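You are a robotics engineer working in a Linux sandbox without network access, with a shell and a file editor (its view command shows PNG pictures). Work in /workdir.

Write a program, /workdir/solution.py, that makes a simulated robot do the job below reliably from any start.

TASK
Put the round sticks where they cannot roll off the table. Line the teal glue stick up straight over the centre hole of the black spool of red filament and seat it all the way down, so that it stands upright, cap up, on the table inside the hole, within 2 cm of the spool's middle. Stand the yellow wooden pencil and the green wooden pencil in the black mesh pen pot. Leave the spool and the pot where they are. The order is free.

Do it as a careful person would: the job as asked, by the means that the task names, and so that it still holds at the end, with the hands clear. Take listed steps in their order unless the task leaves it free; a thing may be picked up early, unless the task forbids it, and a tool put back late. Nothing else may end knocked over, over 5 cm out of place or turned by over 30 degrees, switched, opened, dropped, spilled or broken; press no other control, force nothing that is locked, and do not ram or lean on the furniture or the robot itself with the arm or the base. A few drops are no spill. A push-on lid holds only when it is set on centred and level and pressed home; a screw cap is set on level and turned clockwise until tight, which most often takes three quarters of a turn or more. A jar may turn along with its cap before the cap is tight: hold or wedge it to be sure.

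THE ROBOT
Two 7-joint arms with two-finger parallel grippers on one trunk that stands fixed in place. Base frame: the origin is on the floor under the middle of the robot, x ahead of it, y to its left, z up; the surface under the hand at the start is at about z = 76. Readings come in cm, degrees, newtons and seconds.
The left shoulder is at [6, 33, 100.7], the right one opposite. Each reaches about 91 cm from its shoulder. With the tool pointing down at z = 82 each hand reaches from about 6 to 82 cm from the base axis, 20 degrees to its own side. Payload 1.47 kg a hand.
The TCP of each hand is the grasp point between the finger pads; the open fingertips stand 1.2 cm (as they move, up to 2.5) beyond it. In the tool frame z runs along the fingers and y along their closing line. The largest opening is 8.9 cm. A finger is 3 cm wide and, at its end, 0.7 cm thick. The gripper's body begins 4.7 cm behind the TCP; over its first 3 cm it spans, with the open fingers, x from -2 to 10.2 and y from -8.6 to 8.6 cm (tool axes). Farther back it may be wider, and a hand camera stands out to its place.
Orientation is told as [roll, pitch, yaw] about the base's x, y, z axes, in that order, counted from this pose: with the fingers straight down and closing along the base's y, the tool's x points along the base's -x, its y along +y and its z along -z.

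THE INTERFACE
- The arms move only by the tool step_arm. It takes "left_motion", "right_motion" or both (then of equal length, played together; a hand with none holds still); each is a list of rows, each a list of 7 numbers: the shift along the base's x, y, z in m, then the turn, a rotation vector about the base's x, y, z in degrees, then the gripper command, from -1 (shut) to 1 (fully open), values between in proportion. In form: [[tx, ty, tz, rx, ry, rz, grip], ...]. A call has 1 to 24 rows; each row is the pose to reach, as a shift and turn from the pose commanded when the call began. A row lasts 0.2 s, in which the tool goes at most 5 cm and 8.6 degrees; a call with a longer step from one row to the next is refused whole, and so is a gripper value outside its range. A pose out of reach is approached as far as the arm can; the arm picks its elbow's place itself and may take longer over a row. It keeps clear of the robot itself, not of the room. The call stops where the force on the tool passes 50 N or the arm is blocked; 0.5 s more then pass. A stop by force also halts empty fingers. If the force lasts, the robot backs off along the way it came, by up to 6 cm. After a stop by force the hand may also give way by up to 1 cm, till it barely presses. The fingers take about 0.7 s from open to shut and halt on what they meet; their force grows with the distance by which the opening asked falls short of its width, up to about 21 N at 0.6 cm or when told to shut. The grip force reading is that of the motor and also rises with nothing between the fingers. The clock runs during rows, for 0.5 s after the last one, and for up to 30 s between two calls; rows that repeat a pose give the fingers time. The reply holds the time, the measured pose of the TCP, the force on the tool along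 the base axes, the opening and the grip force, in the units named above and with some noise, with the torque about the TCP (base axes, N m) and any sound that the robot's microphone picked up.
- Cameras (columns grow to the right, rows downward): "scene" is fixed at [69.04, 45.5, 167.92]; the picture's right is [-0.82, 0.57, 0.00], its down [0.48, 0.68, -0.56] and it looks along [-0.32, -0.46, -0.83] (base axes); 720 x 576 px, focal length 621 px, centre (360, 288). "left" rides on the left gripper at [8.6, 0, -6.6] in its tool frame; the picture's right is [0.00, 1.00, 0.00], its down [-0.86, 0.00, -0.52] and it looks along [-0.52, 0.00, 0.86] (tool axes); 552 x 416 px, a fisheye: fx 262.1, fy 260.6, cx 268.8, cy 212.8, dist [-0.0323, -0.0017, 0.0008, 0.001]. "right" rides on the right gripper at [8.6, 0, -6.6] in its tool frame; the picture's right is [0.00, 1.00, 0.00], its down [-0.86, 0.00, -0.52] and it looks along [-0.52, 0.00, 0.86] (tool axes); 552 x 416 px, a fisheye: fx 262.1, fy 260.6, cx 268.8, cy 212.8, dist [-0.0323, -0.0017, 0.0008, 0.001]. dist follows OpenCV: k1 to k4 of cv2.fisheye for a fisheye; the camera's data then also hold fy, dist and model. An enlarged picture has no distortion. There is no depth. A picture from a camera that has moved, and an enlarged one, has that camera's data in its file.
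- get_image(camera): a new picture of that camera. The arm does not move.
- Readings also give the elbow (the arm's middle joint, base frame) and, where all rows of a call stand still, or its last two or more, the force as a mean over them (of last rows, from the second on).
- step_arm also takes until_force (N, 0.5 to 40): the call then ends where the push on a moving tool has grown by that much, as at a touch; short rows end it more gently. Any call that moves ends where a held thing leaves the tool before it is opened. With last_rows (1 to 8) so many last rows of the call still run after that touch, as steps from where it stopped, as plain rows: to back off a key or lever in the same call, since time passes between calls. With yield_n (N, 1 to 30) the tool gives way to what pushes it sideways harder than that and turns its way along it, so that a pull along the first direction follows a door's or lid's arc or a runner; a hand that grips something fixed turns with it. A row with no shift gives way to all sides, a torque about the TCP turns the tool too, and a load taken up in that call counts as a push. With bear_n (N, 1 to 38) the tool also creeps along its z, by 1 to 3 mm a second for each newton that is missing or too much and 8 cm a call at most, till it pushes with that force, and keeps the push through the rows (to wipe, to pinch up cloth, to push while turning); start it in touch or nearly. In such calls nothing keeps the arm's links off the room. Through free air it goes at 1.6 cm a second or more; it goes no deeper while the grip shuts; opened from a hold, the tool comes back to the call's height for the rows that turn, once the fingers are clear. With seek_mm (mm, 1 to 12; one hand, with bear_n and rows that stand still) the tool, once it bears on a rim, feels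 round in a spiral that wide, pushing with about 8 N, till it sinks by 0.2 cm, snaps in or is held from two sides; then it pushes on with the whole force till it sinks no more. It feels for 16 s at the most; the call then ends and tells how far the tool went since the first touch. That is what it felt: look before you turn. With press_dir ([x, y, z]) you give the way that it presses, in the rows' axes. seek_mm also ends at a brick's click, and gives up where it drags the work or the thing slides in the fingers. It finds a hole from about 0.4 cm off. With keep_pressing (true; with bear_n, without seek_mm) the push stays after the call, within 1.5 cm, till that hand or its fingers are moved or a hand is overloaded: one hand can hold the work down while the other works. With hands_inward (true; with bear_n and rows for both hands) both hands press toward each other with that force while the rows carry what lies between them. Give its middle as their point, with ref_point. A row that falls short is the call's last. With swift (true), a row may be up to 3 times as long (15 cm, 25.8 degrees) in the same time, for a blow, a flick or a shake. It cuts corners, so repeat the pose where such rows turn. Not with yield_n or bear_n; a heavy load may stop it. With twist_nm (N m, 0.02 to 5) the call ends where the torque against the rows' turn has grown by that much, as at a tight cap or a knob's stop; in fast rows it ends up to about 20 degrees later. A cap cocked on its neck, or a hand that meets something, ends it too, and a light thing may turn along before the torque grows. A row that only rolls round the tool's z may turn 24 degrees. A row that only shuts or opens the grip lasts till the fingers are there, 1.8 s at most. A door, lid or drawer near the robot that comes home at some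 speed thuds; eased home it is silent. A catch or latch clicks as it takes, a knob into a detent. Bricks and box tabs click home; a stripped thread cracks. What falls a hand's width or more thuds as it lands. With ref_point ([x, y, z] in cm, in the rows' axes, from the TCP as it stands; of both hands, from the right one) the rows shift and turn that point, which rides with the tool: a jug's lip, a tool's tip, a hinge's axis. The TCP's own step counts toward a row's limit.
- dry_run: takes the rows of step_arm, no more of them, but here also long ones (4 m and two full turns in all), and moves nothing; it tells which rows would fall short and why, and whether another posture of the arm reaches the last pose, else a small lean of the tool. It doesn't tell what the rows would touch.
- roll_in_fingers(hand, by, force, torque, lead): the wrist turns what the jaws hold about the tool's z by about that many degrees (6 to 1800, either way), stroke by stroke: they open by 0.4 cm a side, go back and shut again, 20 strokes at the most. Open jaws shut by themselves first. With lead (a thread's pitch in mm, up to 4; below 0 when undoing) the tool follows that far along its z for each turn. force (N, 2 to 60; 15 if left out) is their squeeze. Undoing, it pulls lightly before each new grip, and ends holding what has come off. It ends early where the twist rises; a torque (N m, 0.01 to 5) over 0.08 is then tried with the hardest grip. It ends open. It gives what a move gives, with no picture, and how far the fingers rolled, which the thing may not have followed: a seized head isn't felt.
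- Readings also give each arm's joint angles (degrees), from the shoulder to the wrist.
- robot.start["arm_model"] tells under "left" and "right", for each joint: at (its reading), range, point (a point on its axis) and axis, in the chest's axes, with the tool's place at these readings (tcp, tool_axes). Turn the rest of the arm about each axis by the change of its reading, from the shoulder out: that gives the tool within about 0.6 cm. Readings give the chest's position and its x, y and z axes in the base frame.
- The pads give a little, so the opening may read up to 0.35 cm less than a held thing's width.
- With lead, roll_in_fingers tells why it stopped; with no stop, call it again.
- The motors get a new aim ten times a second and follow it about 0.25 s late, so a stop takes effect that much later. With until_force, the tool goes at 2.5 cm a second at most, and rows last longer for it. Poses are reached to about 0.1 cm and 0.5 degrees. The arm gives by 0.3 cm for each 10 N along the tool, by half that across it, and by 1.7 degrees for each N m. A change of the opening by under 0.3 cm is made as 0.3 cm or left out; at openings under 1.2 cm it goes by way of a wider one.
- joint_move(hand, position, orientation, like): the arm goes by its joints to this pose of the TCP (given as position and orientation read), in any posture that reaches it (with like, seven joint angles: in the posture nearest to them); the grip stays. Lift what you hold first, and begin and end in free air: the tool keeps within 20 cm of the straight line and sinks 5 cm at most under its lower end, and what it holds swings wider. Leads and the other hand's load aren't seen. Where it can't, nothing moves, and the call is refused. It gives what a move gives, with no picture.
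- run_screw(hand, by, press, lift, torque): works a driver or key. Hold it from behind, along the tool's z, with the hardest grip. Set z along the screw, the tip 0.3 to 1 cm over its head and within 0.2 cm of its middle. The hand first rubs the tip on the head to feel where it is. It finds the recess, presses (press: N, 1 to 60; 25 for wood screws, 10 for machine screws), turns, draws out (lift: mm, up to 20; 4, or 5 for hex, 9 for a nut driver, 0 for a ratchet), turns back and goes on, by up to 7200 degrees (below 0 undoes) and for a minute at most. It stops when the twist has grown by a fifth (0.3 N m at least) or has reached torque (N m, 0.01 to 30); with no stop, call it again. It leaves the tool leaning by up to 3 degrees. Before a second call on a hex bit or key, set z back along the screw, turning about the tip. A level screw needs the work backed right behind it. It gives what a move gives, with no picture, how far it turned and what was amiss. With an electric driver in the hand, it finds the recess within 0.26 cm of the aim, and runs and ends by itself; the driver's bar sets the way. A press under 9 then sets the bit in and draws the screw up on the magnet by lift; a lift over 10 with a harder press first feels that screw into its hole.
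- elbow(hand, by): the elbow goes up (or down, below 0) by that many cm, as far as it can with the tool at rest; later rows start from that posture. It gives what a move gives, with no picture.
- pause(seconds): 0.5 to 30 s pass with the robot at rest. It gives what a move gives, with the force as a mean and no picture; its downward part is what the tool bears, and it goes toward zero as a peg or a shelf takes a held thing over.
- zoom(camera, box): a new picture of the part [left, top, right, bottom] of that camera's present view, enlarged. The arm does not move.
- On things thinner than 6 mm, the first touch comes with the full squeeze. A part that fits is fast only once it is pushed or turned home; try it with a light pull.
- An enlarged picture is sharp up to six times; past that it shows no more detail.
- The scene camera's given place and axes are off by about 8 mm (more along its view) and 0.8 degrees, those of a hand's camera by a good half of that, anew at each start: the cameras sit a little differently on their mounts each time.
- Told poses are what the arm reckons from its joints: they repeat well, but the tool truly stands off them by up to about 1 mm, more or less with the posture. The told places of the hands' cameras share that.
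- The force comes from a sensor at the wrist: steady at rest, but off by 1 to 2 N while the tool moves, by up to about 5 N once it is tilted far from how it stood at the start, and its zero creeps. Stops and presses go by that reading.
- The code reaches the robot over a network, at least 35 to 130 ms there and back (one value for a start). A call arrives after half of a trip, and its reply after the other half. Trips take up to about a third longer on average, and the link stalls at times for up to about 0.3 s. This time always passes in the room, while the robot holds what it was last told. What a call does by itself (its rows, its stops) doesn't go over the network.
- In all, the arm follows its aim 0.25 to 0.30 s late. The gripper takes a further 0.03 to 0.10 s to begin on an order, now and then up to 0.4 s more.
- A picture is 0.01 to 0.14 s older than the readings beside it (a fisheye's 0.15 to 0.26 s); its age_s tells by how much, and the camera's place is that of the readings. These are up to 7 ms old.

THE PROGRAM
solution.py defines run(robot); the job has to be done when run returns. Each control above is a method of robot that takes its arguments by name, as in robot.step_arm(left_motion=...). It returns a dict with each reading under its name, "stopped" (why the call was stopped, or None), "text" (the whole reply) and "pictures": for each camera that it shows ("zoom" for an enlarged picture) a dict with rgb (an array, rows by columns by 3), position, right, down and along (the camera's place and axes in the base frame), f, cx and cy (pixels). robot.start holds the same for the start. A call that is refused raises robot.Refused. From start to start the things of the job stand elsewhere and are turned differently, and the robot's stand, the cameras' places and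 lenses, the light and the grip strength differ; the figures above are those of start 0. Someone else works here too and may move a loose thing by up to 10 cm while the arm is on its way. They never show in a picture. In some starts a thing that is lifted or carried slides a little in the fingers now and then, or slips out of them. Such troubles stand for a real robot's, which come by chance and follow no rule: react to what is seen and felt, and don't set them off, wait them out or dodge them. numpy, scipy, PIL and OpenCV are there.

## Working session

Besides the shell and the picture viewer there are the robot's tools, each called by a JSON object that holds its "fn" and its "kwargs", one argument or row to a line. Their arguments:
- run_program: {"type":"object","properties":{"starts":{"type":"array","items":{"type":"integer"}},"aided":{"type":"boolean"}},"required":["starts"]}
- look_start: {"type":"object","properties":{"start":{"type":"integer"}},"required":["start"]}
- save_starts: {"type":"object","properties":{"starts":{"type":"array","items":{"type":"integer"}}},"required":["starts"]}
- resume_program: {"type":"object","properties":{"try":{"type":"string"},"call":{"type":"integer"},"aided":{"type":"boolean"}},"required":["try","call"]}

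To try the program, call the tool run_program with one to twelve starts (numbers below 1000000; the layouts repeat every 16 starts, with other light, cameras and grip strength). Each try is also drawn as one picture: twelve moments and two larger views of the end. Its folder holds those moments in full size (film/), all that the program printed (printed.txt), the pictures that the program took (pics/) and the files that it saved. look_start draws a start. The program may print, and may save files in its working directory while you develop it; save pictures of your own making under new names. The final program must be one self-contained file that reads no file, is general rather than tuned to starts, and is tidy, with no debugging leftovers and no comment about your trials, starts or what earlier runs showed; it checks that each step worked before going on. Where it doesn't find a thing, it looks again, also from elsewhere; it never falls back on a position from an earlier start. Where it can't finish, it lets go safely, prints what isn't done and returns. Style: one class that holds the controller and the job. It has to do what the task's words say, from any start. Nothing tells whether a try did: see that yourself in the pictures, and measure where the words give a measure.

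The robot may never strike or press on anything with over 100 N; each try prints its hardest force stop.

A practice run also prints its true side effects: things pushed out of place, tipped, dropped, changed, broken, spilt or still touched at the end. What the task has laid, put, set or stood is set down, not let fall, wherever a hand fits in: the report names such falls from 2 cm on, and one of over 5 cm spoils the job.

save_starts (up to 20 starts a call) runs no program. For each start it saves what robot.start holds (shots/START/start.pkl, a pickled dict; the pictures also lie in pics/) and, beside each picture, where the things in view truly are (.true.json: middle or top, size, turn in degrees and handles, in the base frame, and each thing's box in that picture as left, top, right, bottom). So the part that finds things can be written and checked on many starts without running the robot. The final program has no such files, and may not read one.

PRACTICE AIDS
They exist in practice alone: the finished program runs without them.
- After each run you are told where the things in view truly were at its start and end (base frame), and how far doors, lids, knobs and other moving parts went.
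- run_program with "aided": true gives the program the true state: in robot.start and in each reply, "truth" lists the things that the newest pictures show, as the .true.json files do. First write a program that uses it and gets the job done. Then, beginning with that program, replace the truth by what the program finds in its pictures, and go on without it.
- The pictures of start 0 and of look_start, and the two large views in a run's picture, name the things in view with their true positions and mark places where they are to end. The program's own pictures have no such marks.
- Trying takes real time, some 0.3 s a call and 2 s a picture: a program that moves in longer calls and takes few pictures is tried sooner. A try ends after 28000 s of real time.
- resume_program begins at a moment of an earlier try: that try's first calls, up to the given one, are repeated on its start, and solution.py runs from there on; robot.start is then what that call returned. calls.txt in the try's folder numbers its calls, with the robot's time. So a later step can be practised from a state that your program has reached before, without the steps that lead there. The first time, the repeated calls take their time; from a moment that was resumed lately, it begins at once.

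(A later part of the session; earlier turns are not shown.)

```bash
cd /workdir/dev; sed -n 420,720p main.py
```

```text
        old, new = self.spine(name, old), self.spine(name, new)
        return np.min([np.linalg.norm(new - ends, axis=-1).max(-1)
                       for ends in ((old, old[::-1]) if "pencil" in name else (old,))], 0)

    def observe(self, names=THINGS, views=None):
        """Looks for these things and returns the ones seen. A sighting from afar that merely
        confirms a nearer one doesn't replace it."""
        views = views or self.look()
        seen = set()
        for name in names:
            find, match = ((self.find_holder, self.holder_match) if name in HOLDERS
                           else (self.find_stick, self.stick_match))
            place = find(name, views)
            ranges = [np.linalg.norm(place[:3] - view["origin"]) for view in views
                      if place is not None and match(view, name, place[None])[0] > SEEN]
            if not ranges:
                continue
            seen.add(name)
            old = self.places.get(name)
            if old is not None:
                if "pencil" in name and place[3:] @ old[3:] < 0:
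                    place[3:] *= -1
                if min(ranges) > 1.2 * self.ranges[name] and self.shift(name, old, place) < 0.025 * min(ranges):
                    continue
            self.places[name], self.ranges[name] = place, min(ranges)
        return seen

    def in_place(self, name):
        """Whether a stick was last seen standing in its holder."""
        spec = STICKS[name]
        if name not in self.places or spec["holder"] not in self.places:
            return False
        holder, axis = HOLDERS[spec["holder"]], self.places[name][3:]
        if (abs(axis[2]) if "pencil" in name else -axis[2]) < np.cos(np.radians(spec["most_lean"])):
            return False
        foot = min(self.spine(name, self.places[name]), key=lambda end: end[2])
        at_rim = foot + axis * (holder["top"] - foot[2]) / axis[2]
        off_centre = np.linalg.norm((np.array([foot, at_rim]) - self.places[spec["holder"]])[:, :2], axis=1)
        return foot[2] < holder["floor"] + 2.0 and off_centre.max() < holder["bore"] - spec["radius"] + 1.0

    def obstacles(self, without=()):
        """The known things as balls: rows of x, y, z and radius."""
        balls = [np.zeros((0, 4))]
        for name, place in self.places.items():
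            if name in without:
                continue
            if name in STICKS:
                points, radius = self.spine(name, place, 18), STICKS[name]["radius"]
            else:
                holder, radius = HOLDERS[name], 0.3
                rim = self.ring(int(5 * holder["radius"])) * (holder["radius"] - radius)
                top = holder["top"] - TABLE - radius
                walls = [rim + level * UP for level in np.linspace(0.5, top, int(top / 2) + 1)]
                points = place + np.concatenate(walls + [self.ring(16) * (holder["bore"] + radius) + top * UP])
            balls.append(np.c_[points, np.full(len(points), radius)])
        return np.concatenate(balls)

    # ------------------------------------------------------------------ planning

    def hand_boxes(self, gap):
        """The hand as boxes in the tool frame, mirrored in y: low and high corners, fingers first."""
        inner, tip = gap / 2, self.finger_reach(gap)
        return np.array([[[-1.5, inner, tip - 2.2], [1.5, inner + 0.8, tip]],
                         [[-1.6, inner, tip - 6.0], [1.6, inner + 1.9, tip - 2.2]],
                         [[-1.0, 0.0, -10.5], [1.0, inner + 4.2, tip - 5.5]],
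                         [[-2.0, 0.0, -7.7], [2.0, 5.2, -4.7]],
                         [[-6.5, 0.0, -12.0], [10.8, 2.0, -7.5]],
                         [[3.8, 0.0, -12.0], [10.8, 2.0, -4.7]],
                         [[-4.5, 0.0, -30.0], [4.5, 5.2, -7.7]],
                         [[-11.5, 0.0, -30.0], [11.5, 10.0, -19.0]]])

    def hand_distances(self, poses, gap, points):
        """How far each point is from the hand in each pose."""
        local = ((points - poses[:, None, :3]) @ self.tool_axes(poses)).astype(np.float32)
        local[..., 1] = np.abs(local[..., 1])
        squares = [np.square(local - np.clip(local, low, high)).sum(-1)
                   for low, high in self.hand_boxes(gap).astype(np.float32)]
        return np.sqrt(np.min(squares, 0))

    def hand_room(self, poses, gap, balls):
        return (self.hand_distances(poses, gap, balls[:, :3]) - balls[:, 3]).min(1, initial=99)

    def hand_heights(self, poses, gap):
        """How high over the table each of the hand's boxes is in each pose."""
        boxes = self.hand_boxes(gap)
        boxes[:, 0, 1] = -boxes[:, 1, 1]
        rise = self.tool_axes(poses)[:, None, None, 2] * boxes
        return poses[:, 2:3] - TABLE + rise.min(2).sum(-1)

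    def stick_room(self, name, sticks, balls):
        """How far each of these poses of a stick is from the nearest ball."""
        offsets = balls[:, :3] - sticks[:, None, :3]
        half = STICKS[name]["length"] / 2
        along = np.clip(np.sum(offsets * sticks[:, None, 3:], -1, keepdims=True), -half, half)
        distances = np.linalg.norm(offsets - along * sticks[:, None, 3:], axis=-1) - balls[:, 3]
        return distances.min(1, initial=99) - STICKS[name]["radius"]

    def carried(self, poses, held):
        """Where a stick that is held so in the tool frame is in each pose."""
        axes = self.tool_axes(poses)
        return np.c_[poses[:, :3] + axes @ held[:3], axes @ held[3:]]

    def held_at(self, pose, stick):
        """A stick's place in the tool frame, once the fingers have centred it."""
        axes = self.tool_axes(pose)
        return np.r_[(stick[:3] - pose[:3]) @ axes * [1, 0, 1], self.unit(stick[3:] @ axes * [1, 0, 1])]

    def yaw_at(self, hand, point, turn):
        """The yaw that is turned so far from the bearing of a point seen from the shoulder.
        The wrist's last joint is in the middle of its range at a turn of 180."""
        return self.bearing(point - SHOULDER[hand]) + SIDE[hand] * turn

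    def strain(self, hand, poses):
        """A cost for poses that stretch, fold or wind up the arm, or that went wrong before."""
        wrist = np.linalg.norm(poses[:, :3] - 24.7 * self.tool_axes(poses)[..., 2] - SHOULDER[hand], axis=1)
        turn = SIDE[hand] * (poses[:, 5] - self.yaw_at(hand, poses[:, :3], 0))
        cost = (np.maximum(wrist - 56, 0) + np.maximum(35 - wrist, 0)) / 6
        cost += np.maximum(np.abs(turn - 180) - 145, 0) / 30
        for pose in self.failed_poses:
            cost += 3 * np.exp(-np.sum(((poses - pose) / [2, 2, 4, 15, 15, 25]) ** 2, 1))
        return cost

    def crowding(self, poses, gap):
        """A cost for poses in which the hand may meet something unknown."""
        near = self.clutter[np.linalg.norm(self.clutter - poses[:, :3].mean(0), axis=1) < 38]
        return np.sqrt(np.clip(1 - self.hand_distances(poses, gap, near) / 2.5, 0, 1).sum(1))

    def grip_pose(self, name, stick, hold, gap, pitch, yaw):
        """The pose in which the fingers are round a stick, hold cm from its top. Of the two yaws
        in line with a stick that isn't upright, the nearer one is taken."""
        if abs(stick[5]) < 0.985:
            yaw += (self.bearing(stick[3:]) - yaw + 90) % 180 - 90
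        pose = np.r_[stick[:3] + (hold - STICKS[name]["length"] / 2) * stick[3:], 0.0, pitch, yaw]
        pose[:3] -= 1.1 * self.tool_axes(pose)[:, 2]
        pose[2] -= min(self.hand_heights(pose[None], gap)[0, 0], 0)
        return pose

    def grips(self, hand, name):
        """The ways in which a hand may take a stick, the best first."""
        spec, stick = STICKS[name], self.places[name]
        ends = (1, -1) if "pencil" in name else (1,)
        turns = range(30, 331, 30) if abs(stick[5]) >= 0.985 else (60, 180, 300)
        balls, found = self.obstacles(without=[name]), []
        for gap in spec["gaps"]:
            options = []
            for end, hold, pitch, turn in itertools.product(ends, spec["holds"], (0, -20, 20, 45), turns):
                turned = stick * [1, 1, 1, end, end, end]
                pose = self.grip_pose(name, turned, hold, gap, pitch, self.yaw_at(hand, stick[:3], turn))
                held = self.held_at(pose, turned)
                if -50 < self.slant(held) - spec["leans"][0] < 79:
                    options.append({"end": end, "hold": hold, "gap": gap, "pose": pose, "held": held})
            if not options:
                continue
            poses = np.array([option["pose"] for option in options])
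            room = np.min([self.hand_room(poses + np.r_[rise * UP, 0, 0, 0], gap, balls) for rise in (0, 3, 7)], 0)
            room = np.minimum(room, self.hand_heights(poses, gap)[:, 2:].min(1))
            costs = (self.strain(hand, poses) + self.crowding(poses, gap) + 1.5 * np.maximum(2.5 - room, 0)
                     + np.abs(poses[:, 4]) / 8 + np.abs(poses[:, 5]) / 600)
            for option, cost, clear in zip(options, costs, room > 0.0):
                if clear:
                    cost += 0.9 * (spec["holds"][0] - option["hold"]) + 0.6 * (spec["gaps"][0] - gap)
                    found.append({**option, "cost": cost})
        return sorted(found, key=lambda option: option["cost"])

    @staticmethod
    def slant(held):
        """The tool's pitch at which a stick that is held so hangs plumb."""
        return np.degrees(np.arctan2(-held[3], held[5]))

    def seats(self, hand, name, held, yaw_now):
        """The ways in which a held stick may be stood in its holder, the best first."""
        spec = STICKS[name]
        holder, centre = HOLDERS[spec["holder"]], self.places[spec["holder"]]
        depth, gap = holder["top"] - holder["floor"], spec["gaps"][0]
        balls, others = self.obstacles(without=[name]), self.obstacles(without=[name, *HOLDERS])
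        inside = others[np.linalg.norm(others[:, :2] - centre[:2], axis=1) < holder["radius"] + 3.5]
        offsets = np.r_[[0 * UP], self.ring(8), 1.7 * self.ring(8)] if len(inside) else [0 * UP]
        lean, turn, x, y = np.array([(lean, turn, *offset[:2]) for lean in spec["leans"]
                                     for turn in range(20, 341, 20) for offset in offsets]).T
        poses = np.c_[np.zeros((len(lean), 4)), self.slant(held) - lean, self.yaw_at(hand, centre, turn)]
        sticks = self.carried(poses, held)
        axes = sticks[:, 3:]
        span = axes * depth / axes[:, 2:]
        feet = np.c_[centre[0] + x, centre[1] + y, np.full(len(x), holder["floor"] + depth / 2)] - span / 2
        poses[:, :3] = feet - self.spine(name, sticks)[:, 1]
        draw = np.c_[span / depth, np.zeros((len(span), 3))]
        over = poses + draw * (inside[:, 2].max(initial=holder["top"]) + 2.5 - holder["floor"])
        back = poses - np.c_[6 * self.tool_axes(poses)[..., 2], np.zeros((len(span), 3))]

        off_centre = np.linalg.norm((np.array([feet, feet + span]) - centre)[..., :2], axis=-1).max(0)
        play = np.minimum(holder["bore"] - spec["radius"] - off_centre,
                          self.stick_room(name, self.carried(poses, held), others) + 0.3)
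        room = np.min([self.hand_room(way, gap, balls) for way in (poses, poses + 4 * draw, back)], 0)
        room = np.minimum(room, self.hand_heights(poses, gap).min(1))
        costs = (self.strain(hand, poses) + self.strain(hand, over) + self.crowding(poses, gap) / 2
                 + 3 * np.maximum(1.6 - play, 0) + 1.5 * np.maximum(2.5 - room, 0)
                 + np.abs(poses[:, 5] - yaw_now) / 200 + np.abs(turn - 180) * np.abs(poses[:, 4]) / 6000)
        found, turns = [], set()
        for index in np.argsort(costs):
            if room[index] > 0.0 and play[index] > 0.0 and turn[index] not in turns:
                turns.add(turn[index])
                found.append({"over": over[index], "pose": poses[index], "back": back[index], "cost": costs[index]})
        return found

    def route(self, start, goal, gap, load=None):
        """Way points from start to goal at the lowest height that keeps clear of everything."""
        balls = self.obstacles(without=[load["name"]] if load else [])
        for height in TABLE + np.arange(9, 37, 2):
            ways = [np.r_[end[:2], max(end[2], height), end[3:]] for end in (start, goal)]
            poses = np.r_[[ways[0]], self.between(ways, 2.0, 8.0)]
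            heights = self.hand_heights(poses, gap)
            room = min(self.hand_room(poses, gap, balls).min(), heights[:, :2].min() - 3, heights[:, 3:].min() - 11)
            if load:
                sticks = self.carried(poses, load["held"])
                room = min(room, self.stick_room(load["name"], sticks, balls).min(),
                           self.spine(load["name"], sticks)[..., 2].min() - TABLE - 2.5)
            if room > 1.9:
                break
        return [*ways, goal]

    def reachable(self, hand, ways):
        poses = self.between([self.pose(hand), *ways], 80.0, 60.0)
        try:
            return "would fall short" not in self.robot.dry_run(**self.motion(hand, poses[:24]))["text"]
        except self.robot.Refused:
            return False

    def reachable_seat(self, hand, load, before=()):
        """The best seat for a load that the arm can get to, after the given way points, or None."""
        start = before[-1] if len(before) else self.pose(hand)
        for seat in self.seats(hand, load["name"], load["held"], start[5])[:8]:
            route = self.route(start, seat["over"], 2 * STICKS[load["name"]]["radius"], load)
            if self.reachable(hand, [*before, *route, seat["pose"], seat["back"]]):
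                return seat
        return None

    def choose_grip(self, name):
        """A hand and a grip with which a stick can be both taken and put in; the other hand makes way."""
        grips = {hand: self.grips(hand, name) for hand in SIDE}
        costs = {}
        for hand in SIDE:
            seats = grips[hand] and self.seats(hand, name, grips[hand][0]["held"], grips[hand][0]["pose"][5])
            if grips[hand]:
                costs[hand] = (grips[hand][0]["cost"] + (seats[0]["cost"] if seats else 9)
                               - SIDE[hand] * self.places[name][1] / 40)
        for hand in sorted(costs, key=costs.get):
            self.make_way(hand, [self.places[name], self.places[STICKS[name]["holder"]]])
            tried = []
            for grip in grips[hand]:
                if len(tried) == 6 or any(np.abs(grip["pose"] - pose)[3:].max() < 5 for pose in tried):
                    continue
                tried.append(grip["pose"])
                ways = [*self.route(self.pose(hand), self.above(grip["pose"], STAGES[0]), grip["gap"]), grip["pose"]]
                if self.reachable(hand, ways) and self.reachable_seat(hand, {"name": name, **grip}, ways):
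                    return hand, grip
        raise RuntimeError("no hand has room and reach to take it and put it in")

    # ------------------------------------------------------------------ moving

    def pose(self, hand):
        pose = np.r_[self.state[f"{hand}_position"], self.state[f"{hand}_orientation"]]
        pose[5] += 360 * round((self.yaw[hand] - pose[5]) / 360)
        return pose

    def gap(self, hand):
        return self.state[f"{hand}_finger_gap"]

    def joints(self, hand):
        return self.state[f"{hand}_joint angles"]

    @staticmethod
    def above(pose, rise):
        return pose + [0, 0, rise, 0, 0, 0]

    @staticmethod
    def between(ways, step, turn, eased=False):
        """Poses through the way points, at most step (cm) and turn (degrees) apart."""
        poses = []
        for start, end in zip(ways, ways[1:]):
            span = max(np.linalg.norm((end - start)[:3]) / step, np.linalg.norm((end - start)[3:]) / turn)
            shares = np.linspace(0, 1, int(span * (1.5 if eased else 1)) + 2)[1:, None]
            poses.append(start + (end - start) * (shares ** 2 * (3 - 2 * shares) if eased else shares))
        return np.concatenate(poses)

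    def motion(self, hand, poses):
        """These poses as the rows of a call."""
        start = self.pose(hand)
        turns = Rotation.from_matrix(self.tool_axes(poses) @ self.tool_axes(start).T).as_rotvec(degrees=True)
        for index in range(1, len(turns)):
            options = turns[index] + np.outer([-360, 0, 360], self.unit(turns[index]))
            turns[index] = options[np.argmin(np.linalg.norm(options - turns[index - 1], axis=1))]
        rows = np.c_[(poses - start)[:, :3] / 100, turns, np.full(len(poses), self.grip[hand])]
        return {f"{hand}_motion": rows.tolist()}

    def play(self, hand, poses, **guard):
        """Runs a hand through poses. Returns whether its guard ended that early; raises for other stops."""
        for first in range(0, len(poses), 20):
            part = poses[first:first + 20]
            self.state = self.robot.step_arm(**self.motion(hand, part), **guard)
            self.yaw[hand] = part[:, 5].mean()
            stopped, now = self.state["stopped"], self.pose(hand)
```

```bash
cd /workdir/dev; sed -n 720,1000p main.py; cat dbg.py build.sh summ.py rp.py
```

```text
            stopped, now = self.state["stopped"], self.pose(hand)
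            if stopped and guard and "changed by as much" in stopped:
                return True
            if stopped:
                raise RuntimeError(stopped)
            if (np.linalg.norm((now - part[-1])[:3]) > 1.0
                    or np.abs(self.tool_axes(now) - self.tool_axes(part[-1])).max() > 0.08):
                self.failed_poses.append(poses[-1])
                raise RuntimeError(f"the {hand} arm fell short of its aim")
        return False

    def move(self, hand, *ways):
        self.play(hand, self.between([self.pose(hand), *ways], 4.3, 7.0, eased=True))

    def travel(self, hand, goal):
        self.move(hand, *self.route(self.pose(hand), goal, self.gap(hand), self.load))

    def feel(self, hand, goal, step=0.5):
        """Moves slowly toward a pose; returns whether the hand touched something on the way."""
        return self.play(hand, self.between([self.pose(hand), goal], step, 2.0), until_force=TOUCH)

    def set_gap(self, hand, gap):
        self.grip[hand] = min(2 * gap / WIDE_OPEN - 1, 1.0)
        self.state = self.robot.step_arm(**self.motion(hand, self.pose(hand)[None]))

    def rise(self, hand, height):
        """Goes straight up to a height, or as far toward it as the arm can."""
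        if self.pose(hand)[2] < height:
            with contextlib.suppress(RuntimeError):
                self.move(hand, self.above(self.pose(hand), height - self.pose(hand)[2]))

    def swing(self, hand, goal, joints):
        """Goes by the joints to a pose high over the table, into the posture nearest to these angles."""
        try:
            self.state = self.robot.joint_move(hand=hand, position=goal[:3].tolist(),
                                               orientation=goal[3:].tolist(), like=joints)
        except self.robot.Refused as refusal:
            raise RuntimeError(refusal) from refusal
        self.yaw[hand] = goal[5]

    def park(self, hand):
        """Brings an empty hand to its rest pose, open and in its usual posture."""
        self.rise(hand, TABLE + 24)
        self.set_gap(hand, WIDE_OPEN)
        with contextlib.suppress(RuntimeError):
            self.travel(hand, REST[hand])
        usual = self.rest_joints.setdefault(hand, self.joints(hand))
        if np.abs(np.subtract(self.joints(hand), usual)).max() > 45:
            self.rise(hand, TABLE + 32)
            with contextlib.suppress(RuntimeError):
                self.swing(hand, REST[hand], usual)

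    def make_way(self, hand, places):
        """Puts a hand at rest, and the other one where it can watch these places from aside."""
        other = next(other for other in SIDE if other != hand)
        aside = REST[other].copy()
        aside[1] = SIDE[other] * max(abs(aside[1]), *(SIDE[other] * place[1] + 30 for place in places))
        for who, goal in ((other, aside), (hand, REST[hand])):
            if np.abs(self.pose(who) - goal).max() > 2:
                self.travel(who, goal)

    # ------------------------------------------------------------------ the job

    def calibrate(self, hand):
        """Turns a hand about its camera, takes a picture each time and fits the camera's mounting to them."""
        rest, side, pictures = REST[hand], SIDE[hand], []
        camera = rest[:3] + self.tool_axes(rest) @ CAMERA_ON_TOOL
        for turn in ([10 * side, 10, 0], [-10 * side, 0, 60 * side], rest[3:]):
            pose = np.r_[0, 0, 0, turn]
            self.move(hand, np.r_[camera - self.tool_axes(pose) @ CAMERA_ON_TOOL, turn])
            self.state = self.robot.pause(seconds=0.5)
            pictures.append(self.picture(hand))
        self.mount_error[hand] = self.fit_mount(hand, pictures, self.pose(hand))

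    def look_closely(self, point):
        """Looks at a point on the table from near by, with the hand on its side."""
        hand = "left" if point[1] > 0 else "right"
        self.make_way(hand, [point])
        yaw = self.yaw_at(hand, point, 40)
        reach = (point - 9 * self.heading(yaw) - SHOULDER[hand])[:2]
        spot = SHOULDER[hand][:2] + self.unit(reach) * np.clip(np.linalg.norm(reach), 30, 56)
        self.travel(hand, np.r_[spot, TABLE + 25, 0, 0, yaw])
        return self.observe()

    def survey(self, names):
        """Looks over the table, and again from other places for any of these things that isn't seen
        or is seen at its holder without standing in it. What stays unseen is forgotten."""
        for hand in SIDE:
            if np.abs(self.pose(hand) - REST[hand]).max() > 2:
                self.park(hand)
        views = self.look()
        seen = self.observe(views=views)
        self.clutter = self.find_clutter(views)
        for name in names:
            home = self.places.get(STICKS[name]["holder"]) if name in STICKS else None
            doubtful = (name in seen and home is not None and not self.in_place(name)
                        and np.linalg.norm((self.places[name][:3] - home)[:2]) < 7)
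            if name in seen and not doubtful:
                continue
            for point in [place[:3] for place in (self.places.get(name), home) if place is not None] + LOOKOUTS:
                try:
                    seen |= self.look_closely(point)
                except RuntimeError as trouble:
                    print(f"Looking for the {name}: {trouble}")
                if name in seen:
                    break
            else:
                self.places.pop(name, None)

    def holding(self, hand, name):
        return self.grip[hand] == -1 and abs(self.gap(hand) / (2 * STICKS[name]["radius"]) - 0.97) < 0.35

    def pick_up(self, hand, name, grip):
        """Comes down on a stick in stages, aiming anew at each, and shuts the fingers on it."""
        pose, ends = grip["pose"], [1, 1, 1] + [grip["end"]] * 3
        self.travel(hand, self.above(pose, STAGES[0]))
        self.set_gap(hand, grip["gap"])
        for rise in STAGES:
            if rise < STAGES[0] and self.feel(hand, self.above(pose, rise)):
                self.failed_poses.append(pose)
                raise RuntimeError("the hand met something on its way down")
            for _ in range(5):
                if name not in self.observe(THINGS if rise == STAGES[0] else [name]):
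                    raise RuntimeError("it is no longer in sight")
                if self.in_place(name):
                    return
                aimed = pose
                pose = self.grip_pose(name, self.places[name] * ends, grip["hold"], grip["gap"], *pose[4:])
                change = (pose - aimed)[:3] @ self.tool_axes(pose)
                if np.linalg.norm(change) > 2.5 or abs(pose[5] - aimed[5]) > 15:
                    raise RuntimeError("it has moved")
                if abs(change[1]) < 0.25 and abs(change[0]) < 0.5:
                    break
                self.feel(hand, self.above(pose, rise))
        self.feel(hand, self.above(pose, -0.6 if self.hand_heights(pose[None], grip["gap"])[0, 0] < 0.3 else 0), 0.3)
        self.set_gap(hand, 0)
        if not self.holding(hand, name):
            self.failed_poses.append(pose)
            raise RuntimeError("the fingers did not close on it")
        self.load = {"name": name, "held": self.held_at(pose, self.places[name] * ends),
                     "from": self.pose(hand), "joints": self.joints(hand)}

    def measure_load(self, view, pose):
        """How the held stick sits in the fingers, from where its colour begins and ends in the hand's own
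        view. It can only slide along itself and turn about the closing line; shadow counts neither way."""
        spec, held = STICKS[self.load["name"]], self.load["held"]
        colour, start, end = spec["paint"]
        axes = self.tool_axes(pose)
        camera = (view["origin"] - pose[:3]) @ axes * [1, 0, 1]
        step, angles = 0.25, np.arange(0, 78, 0.25)
        rays = np.c_[-np.sin(np.radians(angles)), 0 * angles, np.cos(np.radians(angles))]
        points = pose[:3] + (camera + np.multiply.outer([9, 13, 22], rays)) @ axes.T
        painted, dark = (self.sample(view, layer, points).max(0) for layer in (colour, "dark"))
        evidence = step * np.cumsum(2 * painted - 1 + dark * (1 - painted))

        slide, turn = (part.reshape(-1, 1) for part in np.meshgrid(np.arange(-3, 3.01, 0.1), np.arange(-70, 70.1, 1)))
        pivot = held[:3] + held[3:] * ((1.6 * UP - held[:3]) @ held[3:])
        turns = Rotation.from_euler("y", turn, degrees=True)
        middle, axis = pivot + turns.apply(held[:3] - pivot + slide * held[3:]), turns.apply(held[3:])
        corners = np.array([middle + along * axis + np.cross(axis, [0, side * spec["radius"], 0]) - camera
                            for along in (start, end) for side in (-1, 1)])
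        seen_at = np.degrees(np.arctan2(-corners[..., 0], corners[..., 2]))
        scores = np.interp(seen_at.max(0), angles, evidence) - np.interp(seen_at.min(0), angles, evidence)
        best = np.argmax(scores - (1.5 * np.abs(slide) + 0.25 * np.abs(turn))[:, 0])
        return np.r_[middle[best], axis[best]]

    def check_load(self, hand):
        """Makes sure of the held stick, and sees where the other things are now."""
        name, views = self.load["name"], self.look()
        if not self.holding(hand, name):
            raise RuntimeError("it slipped out of the fingers")
        self.load["held"] = self.measure_load(views[list(SIDE).index(hand)], self.pose(hand))
        return self.observe([other for other in THINGS if other != name], views)

    def put_in(self, hand, name):
        """Carries the held stick over its holder, lowers it until its foot touches the floor and lets go."""
        holder = STICKS[name]["holder"]
        self.move(hand, self.above(self.pose(hand), 7))
        self.check_load(hand)
        for turn in range(7):
            seat = self.reachable_seat(hand, self.load)
            if seat is None:
                raise RuntimeError(f"the hand has no room or reach at the {holder}")
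            aimed, centre = self.carried(seat["pose"][None], self.load["held"])[0], self.places[holder]
            self.travel(hand, seat["over"])
            self.check_load(hand)
            stick = self.carried(seat["pose"][None], self.load["held"])[0]
            if self.shift(name, aimed, stick) + self.shift(holder, centre, self.places[holder]) > 0.5 + 0.2 * turn:
                continue
            down = np.r_[stick[3:], 0, 0, 0]
            touched = self.feel(hand, seat["pose"] - 1.5 * down) or self.feel(hand, seat["pose"] + 1.8 * down, 0.3)
            self.observe([holder])
            if (touched and self.pose(hand)[2] < seat["pose"][2] + 1.8 and self.holding(hand, name)
                    and self.shift(holder, centre, self.places[holder]) < 2):
                self.places[name], self.ranges[name] = stick, np.inf
                return self.let_go(hand)
            self.failed_poses.append(seat["pose"])
            self.move(hand, seat["over"])
            self.check_load(hand)
        raise RuntimeError(f"it would not go into the {holder}")

    def let_go(self, hand):
        """Opens the fingers and draws them back along themselves."""
        self.set_gap(hand, STICKS[self.load["name"]]["gaps"][0])
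        self.load = None
        pose = self.pose(hand)
        self.move(hand, pose - np.r_[6 * self.tool_axes(pose)[:, 2], 0, 0, 0])

    def put_back(self, hand):
        """Sets the held stick down where it was taken, or else straight below."""
        over = self.above(self.load["from"], 4)
        try:
            if not self.reachable(hand, self.route(self.pose(hand), over, self.gap(hand), self.load)):
                self.rise(hand, TABLE + 34)
                self.swing(hand, np.r_[over[:2], TABLE + 26, over[3:]], self.load["joints"])
            self.travel(hand, over)
        except RuntimeError as trouble:
            print(f"Putting the {self.load['name']} back: {trouble}")
        if self.holding(hand, self.load["name"]):
            self.feel(hand, self.above(self.pose(hand), TABLE - self.pose(hand)[2]), 0.4)
            self.let_go(hand)

    def put_away(self, name):
        """One attempt at a stick; it ends with a close look at the result and an empty hand."""
        hand, grip = self.choose_grip(name)
        try:
            self.pick_up(hand, name, grip)
            if self.load:
                self.put_in(hand, name)
                pose = self.pose(hand)
                self.travel(hand, np.r_[pose[:2], TABLE + 26, 0, 0.4 * pose[4], pose[5]])
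                self.set_gap(hand, WIDE_OPEN)
                self.observe()
        finally:
            try:
                if self.load and self.holding(hand, name):
                    self.put_back(hand)
            finally:
                self.load = None
                if self.grip[hand] == -1:
                    self.set_gap(hand, grip["gap"])
                self.park(hand)

    def next_stick(self, attempts):
        """The glue stick first, then the pencil that is nearer to the pot; failed ones wait their turn."""
        def order(name):
            way = np.linalg.norm(self.places[name][:3] - self.places[STICKS[name]["holder"]])
            return attempts[name] // 3, "pencil" in name, way

        return min((name for name in STICKS if attempts[name] < ATTEMPTS and not self.in_place(name)
                    and name in self.places and STICKS[name]["holder"] in self.places), key=order, default=None)

    def do_job(self):
        for hand in SIDE:
            self.park(hand)
        for hand in SIDE:
            self.calibrate(hand)
        attempts = dict.fromkeys(STICKS, 0)
        self.survey(THINGS)
        while name := self.next_stick(attempts):
            attempts[name] += 1
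            try:
                self.put_away(name)
            except (RuntimeError, self.robot.Refused) as trouble:
                print(f"The {name}: {trouble}")
            self.survey([STICKS[name]["holder"], name])
        for hand in SIDE:
            self.park(hand)
        for name, spec in STICKS.items():
            if not self.in_place(name):
                print(f"Not done: the {name} does not stand in the {spec['holder']}.")


def run(robot):
    StickTidier(robot).do_job()


# ---------------- development wrapper
import traceback, time, pickle
np.set_printoptions(precision=2, suppress=True, linewidth=220)
class Spy:
    def __init__(s, robot):
        s._r = robot; s.start = robot.start; s.Refused = robot.Refused; s.n = 0; s.truth = []; s.f = open('log.txt', 'w'); s.t = 0; s.shots = []; s.last = []
    def log(s, *a):
        print(f'[{len(s.shots)} {s.t:.0f}]', *a, file=s.f, flush=True)
    def __getattr__(s, k):
        def call(**kw):
            s.n += k != "dry_run"
            try: r = getattr(s._r, k)(**kw)
            except s.Refused as e:
                s.log('REFUSED', k, str(e)[:200]); raise
            s.t = r.get('time_s', s.t)
            if k == 'get_image' and r.get('truth') is not None:
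                s.truth = (s.truth if kw['camera'] == 'right' else []) + r['truth']; s.last = r['truth']
            if k == 'dry_run' and 'short' in r['text']: s.log('  dry', r['text'][:170])
            if r.get('stopped') and 'changed by as much' not in r['stopped']: s.log('STOP', r['stopped'][:150])
            if 'out of reach' in r.get('text', '') and k == 'step_arm': s.log('SHORT', [l for l in r['text'].split('\n') if 'out of reach' in l][0][:200])
            snd = [l for l in r.get('text', '').split('\n') if 'sound' in l or 'heard' in l]
            if snd: s.log('SOUND', snd)
            if k == 'joint_move': s.log('joint_move', r[kw['hand'] + '_joint angles'])
            return r
        return call
TN = {'spool': 'filament spool', 'pot': 'pen pot', 'glue stick': 'glue stick', 'yellow pencil': 'pencil', 'green pencil': 'pencil'}
class Dbg(StickTidier):
    def log(s, *a): s.robot.log(*a)
    def err(s, n, p):
        ts = [t for t in s.robot.truth if t['name'] == TN[n] and 'centre' in t]
        if not ts: return ''
        t = min(ts, key=lambda t: np.linalg.norm(np.array(t['centre']) - p[:3])); d = p[:3] - t['centre']
        if n in HOLDERS: return f'e{d[:2]}'
        dz = t['foot_top_z'][1] - t['foot_top_z'][0]
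        if 'pencil' in n and abs(p[5]) < .3:
            u = s.unit(p[3:] * [1, 1, 0]); return f"e[a{d@u:.2f} l{d@np.cross(UP,u):.2f} z{d[2]:.2f} y{(s.bearing(u)-t['yaw']+90)%180-90:.1f}]"
        return f"e{d} dz{abs(p[5])*STICKS[n]['length']+np.sqrt(1-min(1,p[5]**2))*2*STICKS[n]['radius']:.1f}/{dz:.1f}"
    def observe(s, names=THINGS, views=None):
        views = views or s.look(); old = dict(s.places)
        seen = super().observe(names, views); out = []
        for n in names:
            if n not in seen: out.append(f'{n[:3]} UNSEEN'); continue
            p = s.places[n]; mt = s.holder_match if n in HOLDERS else s.stick_match
            m = '/'.join(f'{mt(v, n, p[None])[0]:.2f}'[1:] for v in views)
            if p is old.get(n): out.append(f'{n[:3]}= {m}'); continue
            mv = f' MOVED{s.shift(n, old[n], p):.1f}' if n in old and s.shift(n, old[n], p) > 1.5 else ''
            out.append(f"{n[:3]}{np.round(p[:2] if n in HOLDERS else p[[0,1,2,5]],1)} r{s.ranges[n]:.0f} {m} {s.err(n, p)}{mv}{' IN' if n in STICKS and s.in_place(n) else ''}")
        s.log('  obs', ' | '.join(out).replace('  ', ' ').replace('  ', ' ').replace('[ ', '['))
        return seen
    def choose_grip(s, name):
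        h, g = super().choose_grip(name); s.log('GRIP', name, h, np.round(g['pose'], 1), 'hold', g['hold'], 'gap', g['gap'], 'cost', round(g['cost'], 1)); return h, g
    def reachable_seat(s, hand, load, before=()):
        r = super().reachable_seat(hand, load, before)
        if not len(before): s.log(' seat', r and (np.round(r['pose'], 1), round(float(r['cost']), 1)))
        return r
    def check_load(s, hand):
        old = s.load['held']; r = super().check_load(hand); n = s.load['name']; h = s.load['held']; p = s.carried(s.pose(hand)[None], h)[0]
        s.log(f" held {h[[0,2]]} slant {s.slant(h):.1f} was {old[[0,2]]} {s.slant(old):.1f} z{s.pose(hand)[2]:.0f}", s.err(n, p), 'SLID' if s.shift(n, old, h) > 1 else ''); return r
    def feel(s, hand, goal, step=0.5):
        r = super().feel(hand, goal, step)
        if r: s.log(f" touch z{s.pose(hand)[2]:.2f} goal {goal[2]:.2f} F", s.state[hand + '_force'], 'J', [round(j) for j in s.state[hand + '_joint angles']])
        return r
    def set_gap(s, hand, gap):
        super().set_gap(hand, gap)
        if gap == 0: s.log(' shut', s.gap(hand))
    def look_closely(s, point):
        s.log('LOOK', point); return super().look_closely(point)
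    def put_back(s, hand):
        s.log('PUTBACK'); super().put_back(hand)
    def put_away(s, name):
        try: super().put_away(name)
        except Exception as e:
            s.log('TROUBLE', name, e); raise
    def calibrate(s, hand):
        super().calibrate(hand); s.log('cal', hand, s.mount_error[hand])
    def picture(s, hand):
        p = super().picture(hand)
        s.robot.shots.append(dict(hand=hand, t=s.robot.t, truth=s.robot.last, pose=s.pose(hand), gap=s.gap(hand), load=s.load and dict(s.load), places=dict(s.places), ranges=dict(s.ranges), mount=s.mount_error[hand]))
        return p
def run(robot):
    spy = Spy(robot); c = Dbg(spy)
    try: c.do_job()
    except Exception:
        spy.log(traceback.format_exc()); print('CRASH', traceback.format_exc()[-400:])
    spy.log('END', [c.in_place(n) for n in STICKS], time.process_time())
    pickle.dump(spy.shots, open('shots.pkl', 'wb'))
#!/bin/bash
cd /workdir/dev
if [ "$1" = final ]; then cp main.py ../solution.py; else cat main.py dbg.py $1 > ../solution.py; fi
python3 -m py_compile ../solution.py && rm -rf ../__pycache__
import sys,re,glob,collections,numpy as np
stat=collections.defaultdict(list)
for f in sorted(sum([glob.glob(f'/workdir/runs/{a}*/log.txt') for a in sys.argv[1:]],[])):
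    print('==',f.split('/')[-2])
    for l in open(f):
        l=l.rstrip(); tag=l.split(']')[0]+']'
        if ' obs ' in l:
            for part in l.split(' obs ')[1].split(' | '):
                n=part[:3]; m=re.search(r' r(\d+) .* e\[(.*?)\]',part); note='MOVED' in part and ' IN' not in part
                if m:
                    v=[float(x) for x in re.findall(r'-?\d+\.?\d*',m.group(2))]; r=int(m.group(1))
                    e=abs(v[1]) if m.group(2)[0]=='a' else np.hypot(v[0],v[1])
                    stat[(n if n in('spo','pot','glu') else 'pen'+('IN' if ' IN' in part else ''),'near' if r<35 else 'far')].append(e)
                    if e>0.8 or (m.group(2)[0]=='a' and (abs(v[0])>1.3 or abs(v[2])>.3)): note=True
                if note: print('   ',tag,part)
                if 'UNSEEN' in part: stat[(n,'unseen')].append(0)
        elif re.search('TROUBLE|STOP|SHORT|REFUSED|SLID|LOOK|PUTBACK|SOUND|Traceback|Error|END|dry|joint_move|TEST',l): print('   ',l[:190])
        elif ' held ' in l:
            m=re.search(r'slant (\S+) was .*\] (\S+) z',l); stat[('slant','')].append(abs(float(m.group(1))-float(m.group(2))))
            if stat[('slant','')][-1]>3: print('   ',l[:150])
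        elif ' cal ' in l and '-c' in sys.argv: print('   ',l)
        elif 'GRIP' in l and (float(l.split()[-1])>3 or not re.search('hold (3.8 gap 3.0|2.9 gap 6.0)',l)): print('   ',l)
        elif ' seat ' in l and (l.endswith('None') or float(l.split()[-1][:-1])>4.5): print('   ',l)
print(' '.join(f'{k[0]}-{k[1]}:n{len(v)} m{np.median(v):.2f} x{max(v):.2f};' if k[1]!='unseen' else f'{k[0]}-unseen:{len(v)};' for k,v in sorted(stat.items())))
import sys,glob,pickle,types,time,os
from geo import *
from main import *
np.set_printoptions(precision=2,suppress=True,linewidth=200)
def run_dirs(*pre): return sorted(sum([glob.glob(f'/workdir/runs/{a}*') for a in pre],[]))
def shots(d):
    S=pickle.load(open(d+'/shots.pkl','rb')); F=sorted([f for f in glob.glob(d+'/pics/*.png') if not os.path.basename(f).startswith('000')],key=lambda f:int(os.path.basename(f).split('_')[0]))
    assert len(F)==len(S),(len(F),len(S))
    for s,f in zip(S,F): s['file']=f; assert s['hand'] in os.path.basename(f)
    return S
def ctl(): return StickTidier(types.SimpleNamespace(start=load(0)))
def view(c,s): return c.make_view(s['hand'],loadpic(s['file']))
```

```bash
cd /workdir/dev; python3 - <<'E'
s=open('main.py').read()
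s=s.replace("for turn in ([10 * side, 10, 0], [-10 * side, 0, 60 * side], rest[3:]):","for turn in ([-5 * side, 12, 5 * side], [-35 * side, 10, 50 * side], rest[3:]):")
open('main.py','w').write(s)
E
./build.sh; cat t_cal.py; nproc
```

```text
from rp import *
from scipy.optimize import minimize
cache='/tmp/truemount.pkl'; TM=pickle.load(open(cache,'rb')) if os.path.exists(cache) else {}
def truefit(c,S,h,x0):
    items=[]; c.mount_error[h]=np.zeros(6)
    for s in S:
        if s['hand']!=h or s['load']: continue
        v=view(c,s); T=[]
        for t in s['truth']:
            if 'centre' not in t: continue
            p=np.array(t['centre'])
            if t['name']=='pencil' and p[2]<76.5:
                u=c.heading(t['yaw']); st=np.r_[p+.55*u,u][None]
                T+=[(c.stick_match,n,st) for n in ('yellow pencil','green pencil') if n in s['places'] and np.linalg.norm(s['places'][n][:3]-p)<4]
            if t['name']=='glue stick' and t['tilt']<2 and p[2]<81: T.append((c.stick_match,'glue stick',np.r_[p[:2],80.85,0,0,-1][None]))
            if t['name'] in('pen pot','filament spool'): T.append((c.holder_match,t['name'].split()[1],np.r_[p[:2],76][None]))
        items.append(({k:v[k] for k in v if k not in('rgb','bare')},T))
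    items=items[:3]+items[3::2]
    def f(e):
        tot=0
        for v,T in items:
            w={**v,'origin':v['origin']+e[:3]@v['axes'],'axes':Rot.from_rotvec(e[3:],degrees=True).as_matrix()@v['axes']}
            tot+=sum(m(w,n,p)[0] for m,n,p in T)
        return -tot/sum(len(T) for v,T in items)
    r=minimize(f,x0,method='Nelder-Mead',options=dict(initial_simplex=np.r_[[x0],x0+.4*np.eye(6)],maxfev=500))
    r=minimize(f,r.x,method='Nelder-Mead',options=dict(initial_simplex=np.r_[[r.x],r.x-.25*np.eye(6)],maxfev=400))
    return r.x,-r.fun,-f(x0)
E=[]
for d in run_dirs(*sys.argv[1:]):
    S=shots(d); c=ctl()
    for k,h in enumerate(SIDE):
        C=[s for s in S if s['hand']==h and not s['mount'].any()]; c.mount_error[h]=np.zeros(6)
        e=c.fit_mount(h,[loadpic(s['file']) for s in C],C[-1]['pose'])
        if (d,h) not in TM: TM[d,h]=truefit(c,S,h,e); pickle.dump(TM,open(cache,'wb'))
        print(d[-10:],h[0],'true',TM[d,h][0],'%.2f/%.2f'%TM[d,h][1:],'diff',e-TM[d,h][0]); E.append(e-TM[d,h][0])
print('mean',np.mean(E,0),'sd',np.std(E,0))
2
```

{"fn": "run_program", "kwargs": {
  "starts": [3,4,7,8,9,10],
  "aided": true
}}

```text
start 3: the program ran to its end; ended at 203 s after 150 calls; force stops 0; side effects: none; picture: runs/008_start3/film.png
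truly, at the start (base frame, cm): glue stick middle [47.7, 34.9, 80.8], turned -105.0 degrees; table near end top [50.0, 8.0, 76.0], turned -90.0 degrees; pencil middle [42.3, 17.4, 76.4], turned -164.0 degrees; pen pot middle [47.5, -21.0, 80.9], turned 6.0 degrees; pencil middle [37.2, -0.9, 76.4], turned 32.0 degrees; parts scale tare button middle [59.4, 38.5, 77.9], slid to -0.0 (shut 0.0, open 0.2); filament spool middle [58.9, 12.4, 78.2], turned -90.0 degrees; sanding block middle [64.0, -17.0, 77.5], turned -90.0 degrees; printed bearing block middle [65.0, -1.0, 77.1], turned -90.0 degrees
truly, at the end (base frame, cm): glue stick middle [59.1, 12.4, 80.8], turned -109.0 degrees; table near end top [50.0, 8.0, 76.0], turned -90.0 degrees; pencil middle [48.4, -22.5, 83.6], turned -44.0 degrees; pen pot middle [47.5, -21.0, 80.9], turned 6.0 degrees; pencil middle [48.9, -21.7, 83.5], turned 135.0 degrees; parts scale tare button middle [59.4, 38.5, 77.9], slid to -0.0 (shut 0.0, open 0.2); filament spool middle [58.9, 12.4, 78.2], turned -90.0 degrees
truly, parts that move: parts scale tare button slides from 0 (shut) to 2 (open) mm: -0 at the start, -0 to -0 on the way, -0 at the end; printer switch turns from -12 (shut) to 12 (open) degrees: -12 at the start, -12 to -12 on the way, -12 at the end; front left charger contact slides from 0 (shut) to 3 (open) mm: -0 at the start, -0 to -0 on the way, -0 at the end; rear left charger contact slides from 0 (shut) to 3 (open) mm: -0 at the start, -0 to -0 on the way, -0 at the end; print key slides from 0 (shut) to 2 (open) mm: -0 at the start, -0 to -0 on the way, -0 at the end; bed carriage slides from 0 (shut) to 130 (open) mm: 0 at the start, 0 to 0 on the way, 0 at the end; print head slides from -60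 (shut) to 60 (open) mm: 0 at the start, 0 to 0 on the way, 0 at the end; printer stop key slides from 0 (shut) to 2 (open) mm: -0 at the start, -0 to -0 on the way, -0 at the end

start 4: the program ran to its end; ended at 230 s after 156 calls; force stops 0; side effects: none; picture: runs/008_start4/film.png
truly, at the start (base frame, cm): glue stick middle [55.5, 36.6, 80.8], turned -62.0 degrees; table near end top [60.0, -2.0, 76.0], turned -90.0 degrees; pencil middle [49.8, -2.5, 76.4], turned 97.0 degrees; pen pot middle [61.3, 9.1, 80.9], turned -111.0 degrees; pencil middle [61.0, -47.4, 76.4], turned 28.0 degrees; filament spool middle [57.0, 25.4, 78.2], turned -90.0 degrees
truly, at the end (base frame, cm): glue stick middle [56.9, 25.4, 80.8], turned -65.0 degrees; table near end top [60.0, -2.0, 76.0], turned -90.0 degrees; pencil middle [62.9, 9.5, 83.6], turned 29.0 degrees; pen pot middle [61.3, 9.1, 80.9], turned -111.0 degrees; pencil middle [62.4, 10.3, 83.5], turned -154.0 degrees; filament spool middle [57.0, 25.4, 78.2], turned -90.0 degrees
truly, parts that move: parts scale tare button slides from 0 (shut) to 2 (open) mm: -0 at the start, -0 to -0 on the way, -0 at the end; printer switch turns from -12 (shut) to 12 (open) degrees: -12 at the start, -12 to -12 on the way, -12 at the end; front left charger contact slides from 0 (shut) to 3 (open) mm: -0 at the start, -0 to -0 on the way, -0 at the end; servo tester switch turns from -12 (shut) to 12 (open) degrees: -12 at the start, -12 to -12 on the way, -12 at the end; servo horn turns from -88 (shut) to 88 (open) degrees: -0 at the start, -0 to -0 on the way, -0 at the end; front right charger contact slides from 0 (shut) to 3 (open) mm: -0 at the start, -0 to -0 on the way, -0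 at the end; rear right charger contact slides from 0 (shut) to 3 (open) mm: -0 at the start, -0 to -0 on the way, -0 at the end; rear left charger contact slides from 0 (shut) to 3 (open) mm: -0 at the start, -0 to -0 on the way, -0 at the end

start 7: the program ran to its end; ended at 190 s after 140 calls; force stops 0; side effects: none; picture: runs/008_start7/film.png
truly, at the start (base frame, cm): glue stick middle [52.7, 36.1, 80.8], turned 100.0 degrees; table near end top [55.0, 8.0, 76.0], turned -90.0 degrees; pencil middle [60.7, 29.2, 76.4], turned 9.0 degrees; pen pot middle [44.6, 0.2, 80.9], turned 131.0 degrees; pencil middle [55.6, -35.6, 76.4], turned -156.0 degrees
truly, at the end (base frame, cm): glue stick middle [63.9, 19.1, 80.8], turned 102.0 degrees; table near end top [55.0, 8.0, 76.0], turned -90.0 degrees; pencil middle [45.2, -1.2, 83.5], turned 103.0 degrees; pen pot middle [44.6, 0.2, 80.9], turned 131.0 degrees; pencil middle [46.1, 1.1, 83.6], turned 178.0 degrees
truly, parts that move: parts scale tare button slides from 0 (shut) to 2 (open) mm: -0 at the start, -0 to -0 on the way, -0 at the end; printer switch turns from -12 (shut) to 12 (open) degrees: -12 at the start, -12 to -12 on the way, -12 at the end; front left charger contact slides from 0 (shut) to 3 (open) mm: -0 at the start, -0 to -0 on the way, -0 at the end; rear left charger contact slides from 0 (shut) to 3 (open) mm: -0 at the start, -0 to -0 on the way, -0 at the end; bed carriage slides from 0 (shut) to 130 (open) mm: 0 at the start, 0 to 0 on the way, 0 at the end; print head slides from -60 (shut) to 60 (open) mm: 0 at the start, 0 to 0 on the way, 0 at the end; print key slides from 0 (shut) to 2 (open) mm: -0 at the start, -0 to -0 on the way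, -0 at the end; printer gantry slides from 0 (shut) to 135 (open) mm: 0 at the start, 0 to 0 on the way, 0 at the end

start 8: the program ran to its end; ended at 211 s after 144 calls; force stops 0; side effects: none; picture: runs/008_start8/film.png
truly, at the start (base frame, cm): glue stick middle [45.5, 34.7, 80.8], turned -138.0 degrees; table near end top [55.0, 3.0, 76.0], turned -90.0 degrees; pencil middle [45.8, 6.8, 76.4], turned -163.0 degrees; pen pot middle [52.9, -6.4, 80.9], turned 40.0 degrees; pencil middle [55.4, -18.6, 76.4], turned -151.0 degrees
truly, at the end (base frame, cm): glue stick middle [61.3, 21.3, 80.8], turned -132.0 degrees; table near end top [55.0, 3.0, 76.0], turned -90.0 degrees; pencil middle [54.8, -6.0, 83.7], turned -24.0 degrees; pen pot middle [52.9, -6.4, 80.9], turned 40.0 degrees; pencil middle [54.4, -7.1, 83.6], turned -17.0 degrees; filament spool middle [61.5, 21.5, 78.2], turned -90.0 degrees
truly, parts that move: parts scale tare button slides from 0 (shut) to 2 (open) mm: -0 at the start, -0 to -0 on the way, -0 at the end; front left charger contact slides from 0 (shut) to 3 (open) mm: -0 at the start, -0 to -0 on the way, -0 at the end; front right charger contact slides from 0 (shut) to 3 (open) mm: -0 at the start, -0 to -0 on the way, -0 at the end; printer switch turns from -12 (shut) to 12 (open) degrees: -12 at the start, -12 to -12 on the way, -12 at the end; rear right charger contact slides from 0 (shut) to 3 (open) mm: -0 at the start, -0 to -0 on the way, -0 at the end; rear left charger contact slides from 0 (shut) to 3 (open) mm: -0 at the start, -0 to -0 on the way, -0 at the end; bed carriage slides from 0 (shut) to 130 (open) mm: 0 at the start, 0 to 0 on the way, 0 at the end; print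 key slides from 0 (shut) to 2 (open) mm: -0 at the start, -0 to -0 on the way, -0 at the end
The yellow pencil: the left arm fell short of its aim

start 9: the program ran to its end; ended at 198 s after 147 calls; force stops 0; side effects: none; picture: runs/008_start9/film.png
truly, at the start (base frame, cm): glue stick middle [39.6, 35.4, 80.8], turned -14.0 degrees; table near end top [50.0, -2.0, 76.0], turned -90.0 degrees; pencil middle [41.1, 22.3, 76.4], turned 50.0 degrees; pen pot middle [49.7, -9.0, 80.9], turned 151.0 degrees; pencil middle [45.8, -45.2, 76.4], turned 75.0 degrees; filament spool middle [59.8, 5.1, 78.2], turned -90.0 degrees; printed bearing block middle [65.0, -11.0, 77.1], turned -90.0 degrees; sanding block middle [64.0, -27.0, 77.5], turned -90.0 degrees
truly, at the end (base frame, cm): glue stick middle [59.8, 5.3, 80.8], turned -6.0 degrees; table near end top [50.0, -2.0, 76.0], turned -90.0 degrees; pencil middle [50.3, -10.5, 83.5], turned 135.0 degrees; pen pot middle [49.7, -9.0, 80.9], turned 151.0 degrees; pencil middle [51.6, -9.7, 83.9], turned -29.0 degrees; parts scale tare button middle [59.4, 28.5, 77.9], slid to -0.0 (shut 0.0, open 0.2)
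truly, parts that move: parts scale tare button slides from 0 (shut) to 2 (open) mm: -0 at the start, -0 to -0 on the way, -0 at the end; printer switch turns from -12 (shut) to 12 (open) degrees: -12 at the start, -12 to -12 on the way, -12 at the end; bed carriage slides from 0 (shut) to 130 (open) mm: 0 at the start, 0 to 0 on the way, 0 at the end; print key slides from 0 (shut) to 2 (open) mm: -0 at the start, -0 to -0 on the way, -0 at the end; printer stop key slides from 0 (shut) to 2 (open) mm: -0 at the start, -0 to -0 on the way, -0 at the end; front right charger contact slides from 0 (shut) to 3 (open) mm: -0 at the start, -0 to -0 on the way, -0 at the end; print head slides from -60 (shut) to 60 (open) mm: 0 at the start, 0 to 0 on the way, 0 at the end; printer gantry slides from 0 (shut) to 135 (open) mm: 0 at the start, 0 to 0 on the way, 0 at the end

start 10: the program ran to its end; ended at 241 s after 164 calls; force stops 0; side effects: none; picture: runs/008_start10/film.png
truly, at the start (base frame, cm): glue stick middle [49.1, 35.4, 80.8], turned -47.0 degrees; table near end top [55.0, -2.0, 76.0], turned -90.0 degrees; pencil middle [42.3, 8.3, 76.4], turned 71.0 degrees; pen pot middle [68.3, 1.8, 80.9], turned 43.0 degrees; pencil middle [55.0, -36.9, 76.4], turned -132.0 degrees; filament spool middle [54.2, 12.5, 78.2], turned -90.0 degrees; parts scale tare button middle [64.4, 28.5, 77.9], slid to -0.0 (shut 0.0, open 0.2)
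truly, at the end (base frame, cm): glue stick middle [54.2, 12.6, 80.8], turned -48.0 degrees; table near end top [55.0, -2.0, 76.0], turned -90.0 degrees; pencil middle [69.8, 1.8, 83.5], turned 174.0 degrees; pen pot middle [68.3, 1.8, 80.9], turned 43.0 degrees; pencil middle [69.8, 0.5, 83.9], turned -167.0 degrees; filament spool middle [54.2, 12.5, 78.2], turned -90.0 degrees
truly, parts that move: parts scale tare button slides from 0 (shut) to 2 (open) mm: -0 at the start, -0 to -0 on the way, -0 at the end; front right charger contact slides from 0 (shut) to 3 (open) mm: -0 at the start, -0 to -0 on the way, -0 at the end; front left charger contact slides from 0 (shut) to 3 (open) mm: -0 at the start, -0 to -0 on the way, -0 at the end; printer switch turns from -12 (shut) to 12 (open) degrees: -12 at the start, -12 to -12 on the way, -12 at the end; print key slides from 0 (shut) to 2 (open) mm: -0 at the start, -0 to -0 on the way, -0 at the end; bed carriage slides from 0 (shut) to 130 (open) mm: 0 at the start, 0 to 0 on the way, 0 at the end; printer stop key slides from 0 (shut) to 2 (open) mm: -0 at the start, -0 to -0 on the way, -0 at the end; print head slides from -60 (shut) to 60 (open) mm: 0 at the start, 0 to 0 on the way, 0 at the end
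The green pencil: it has moved
```

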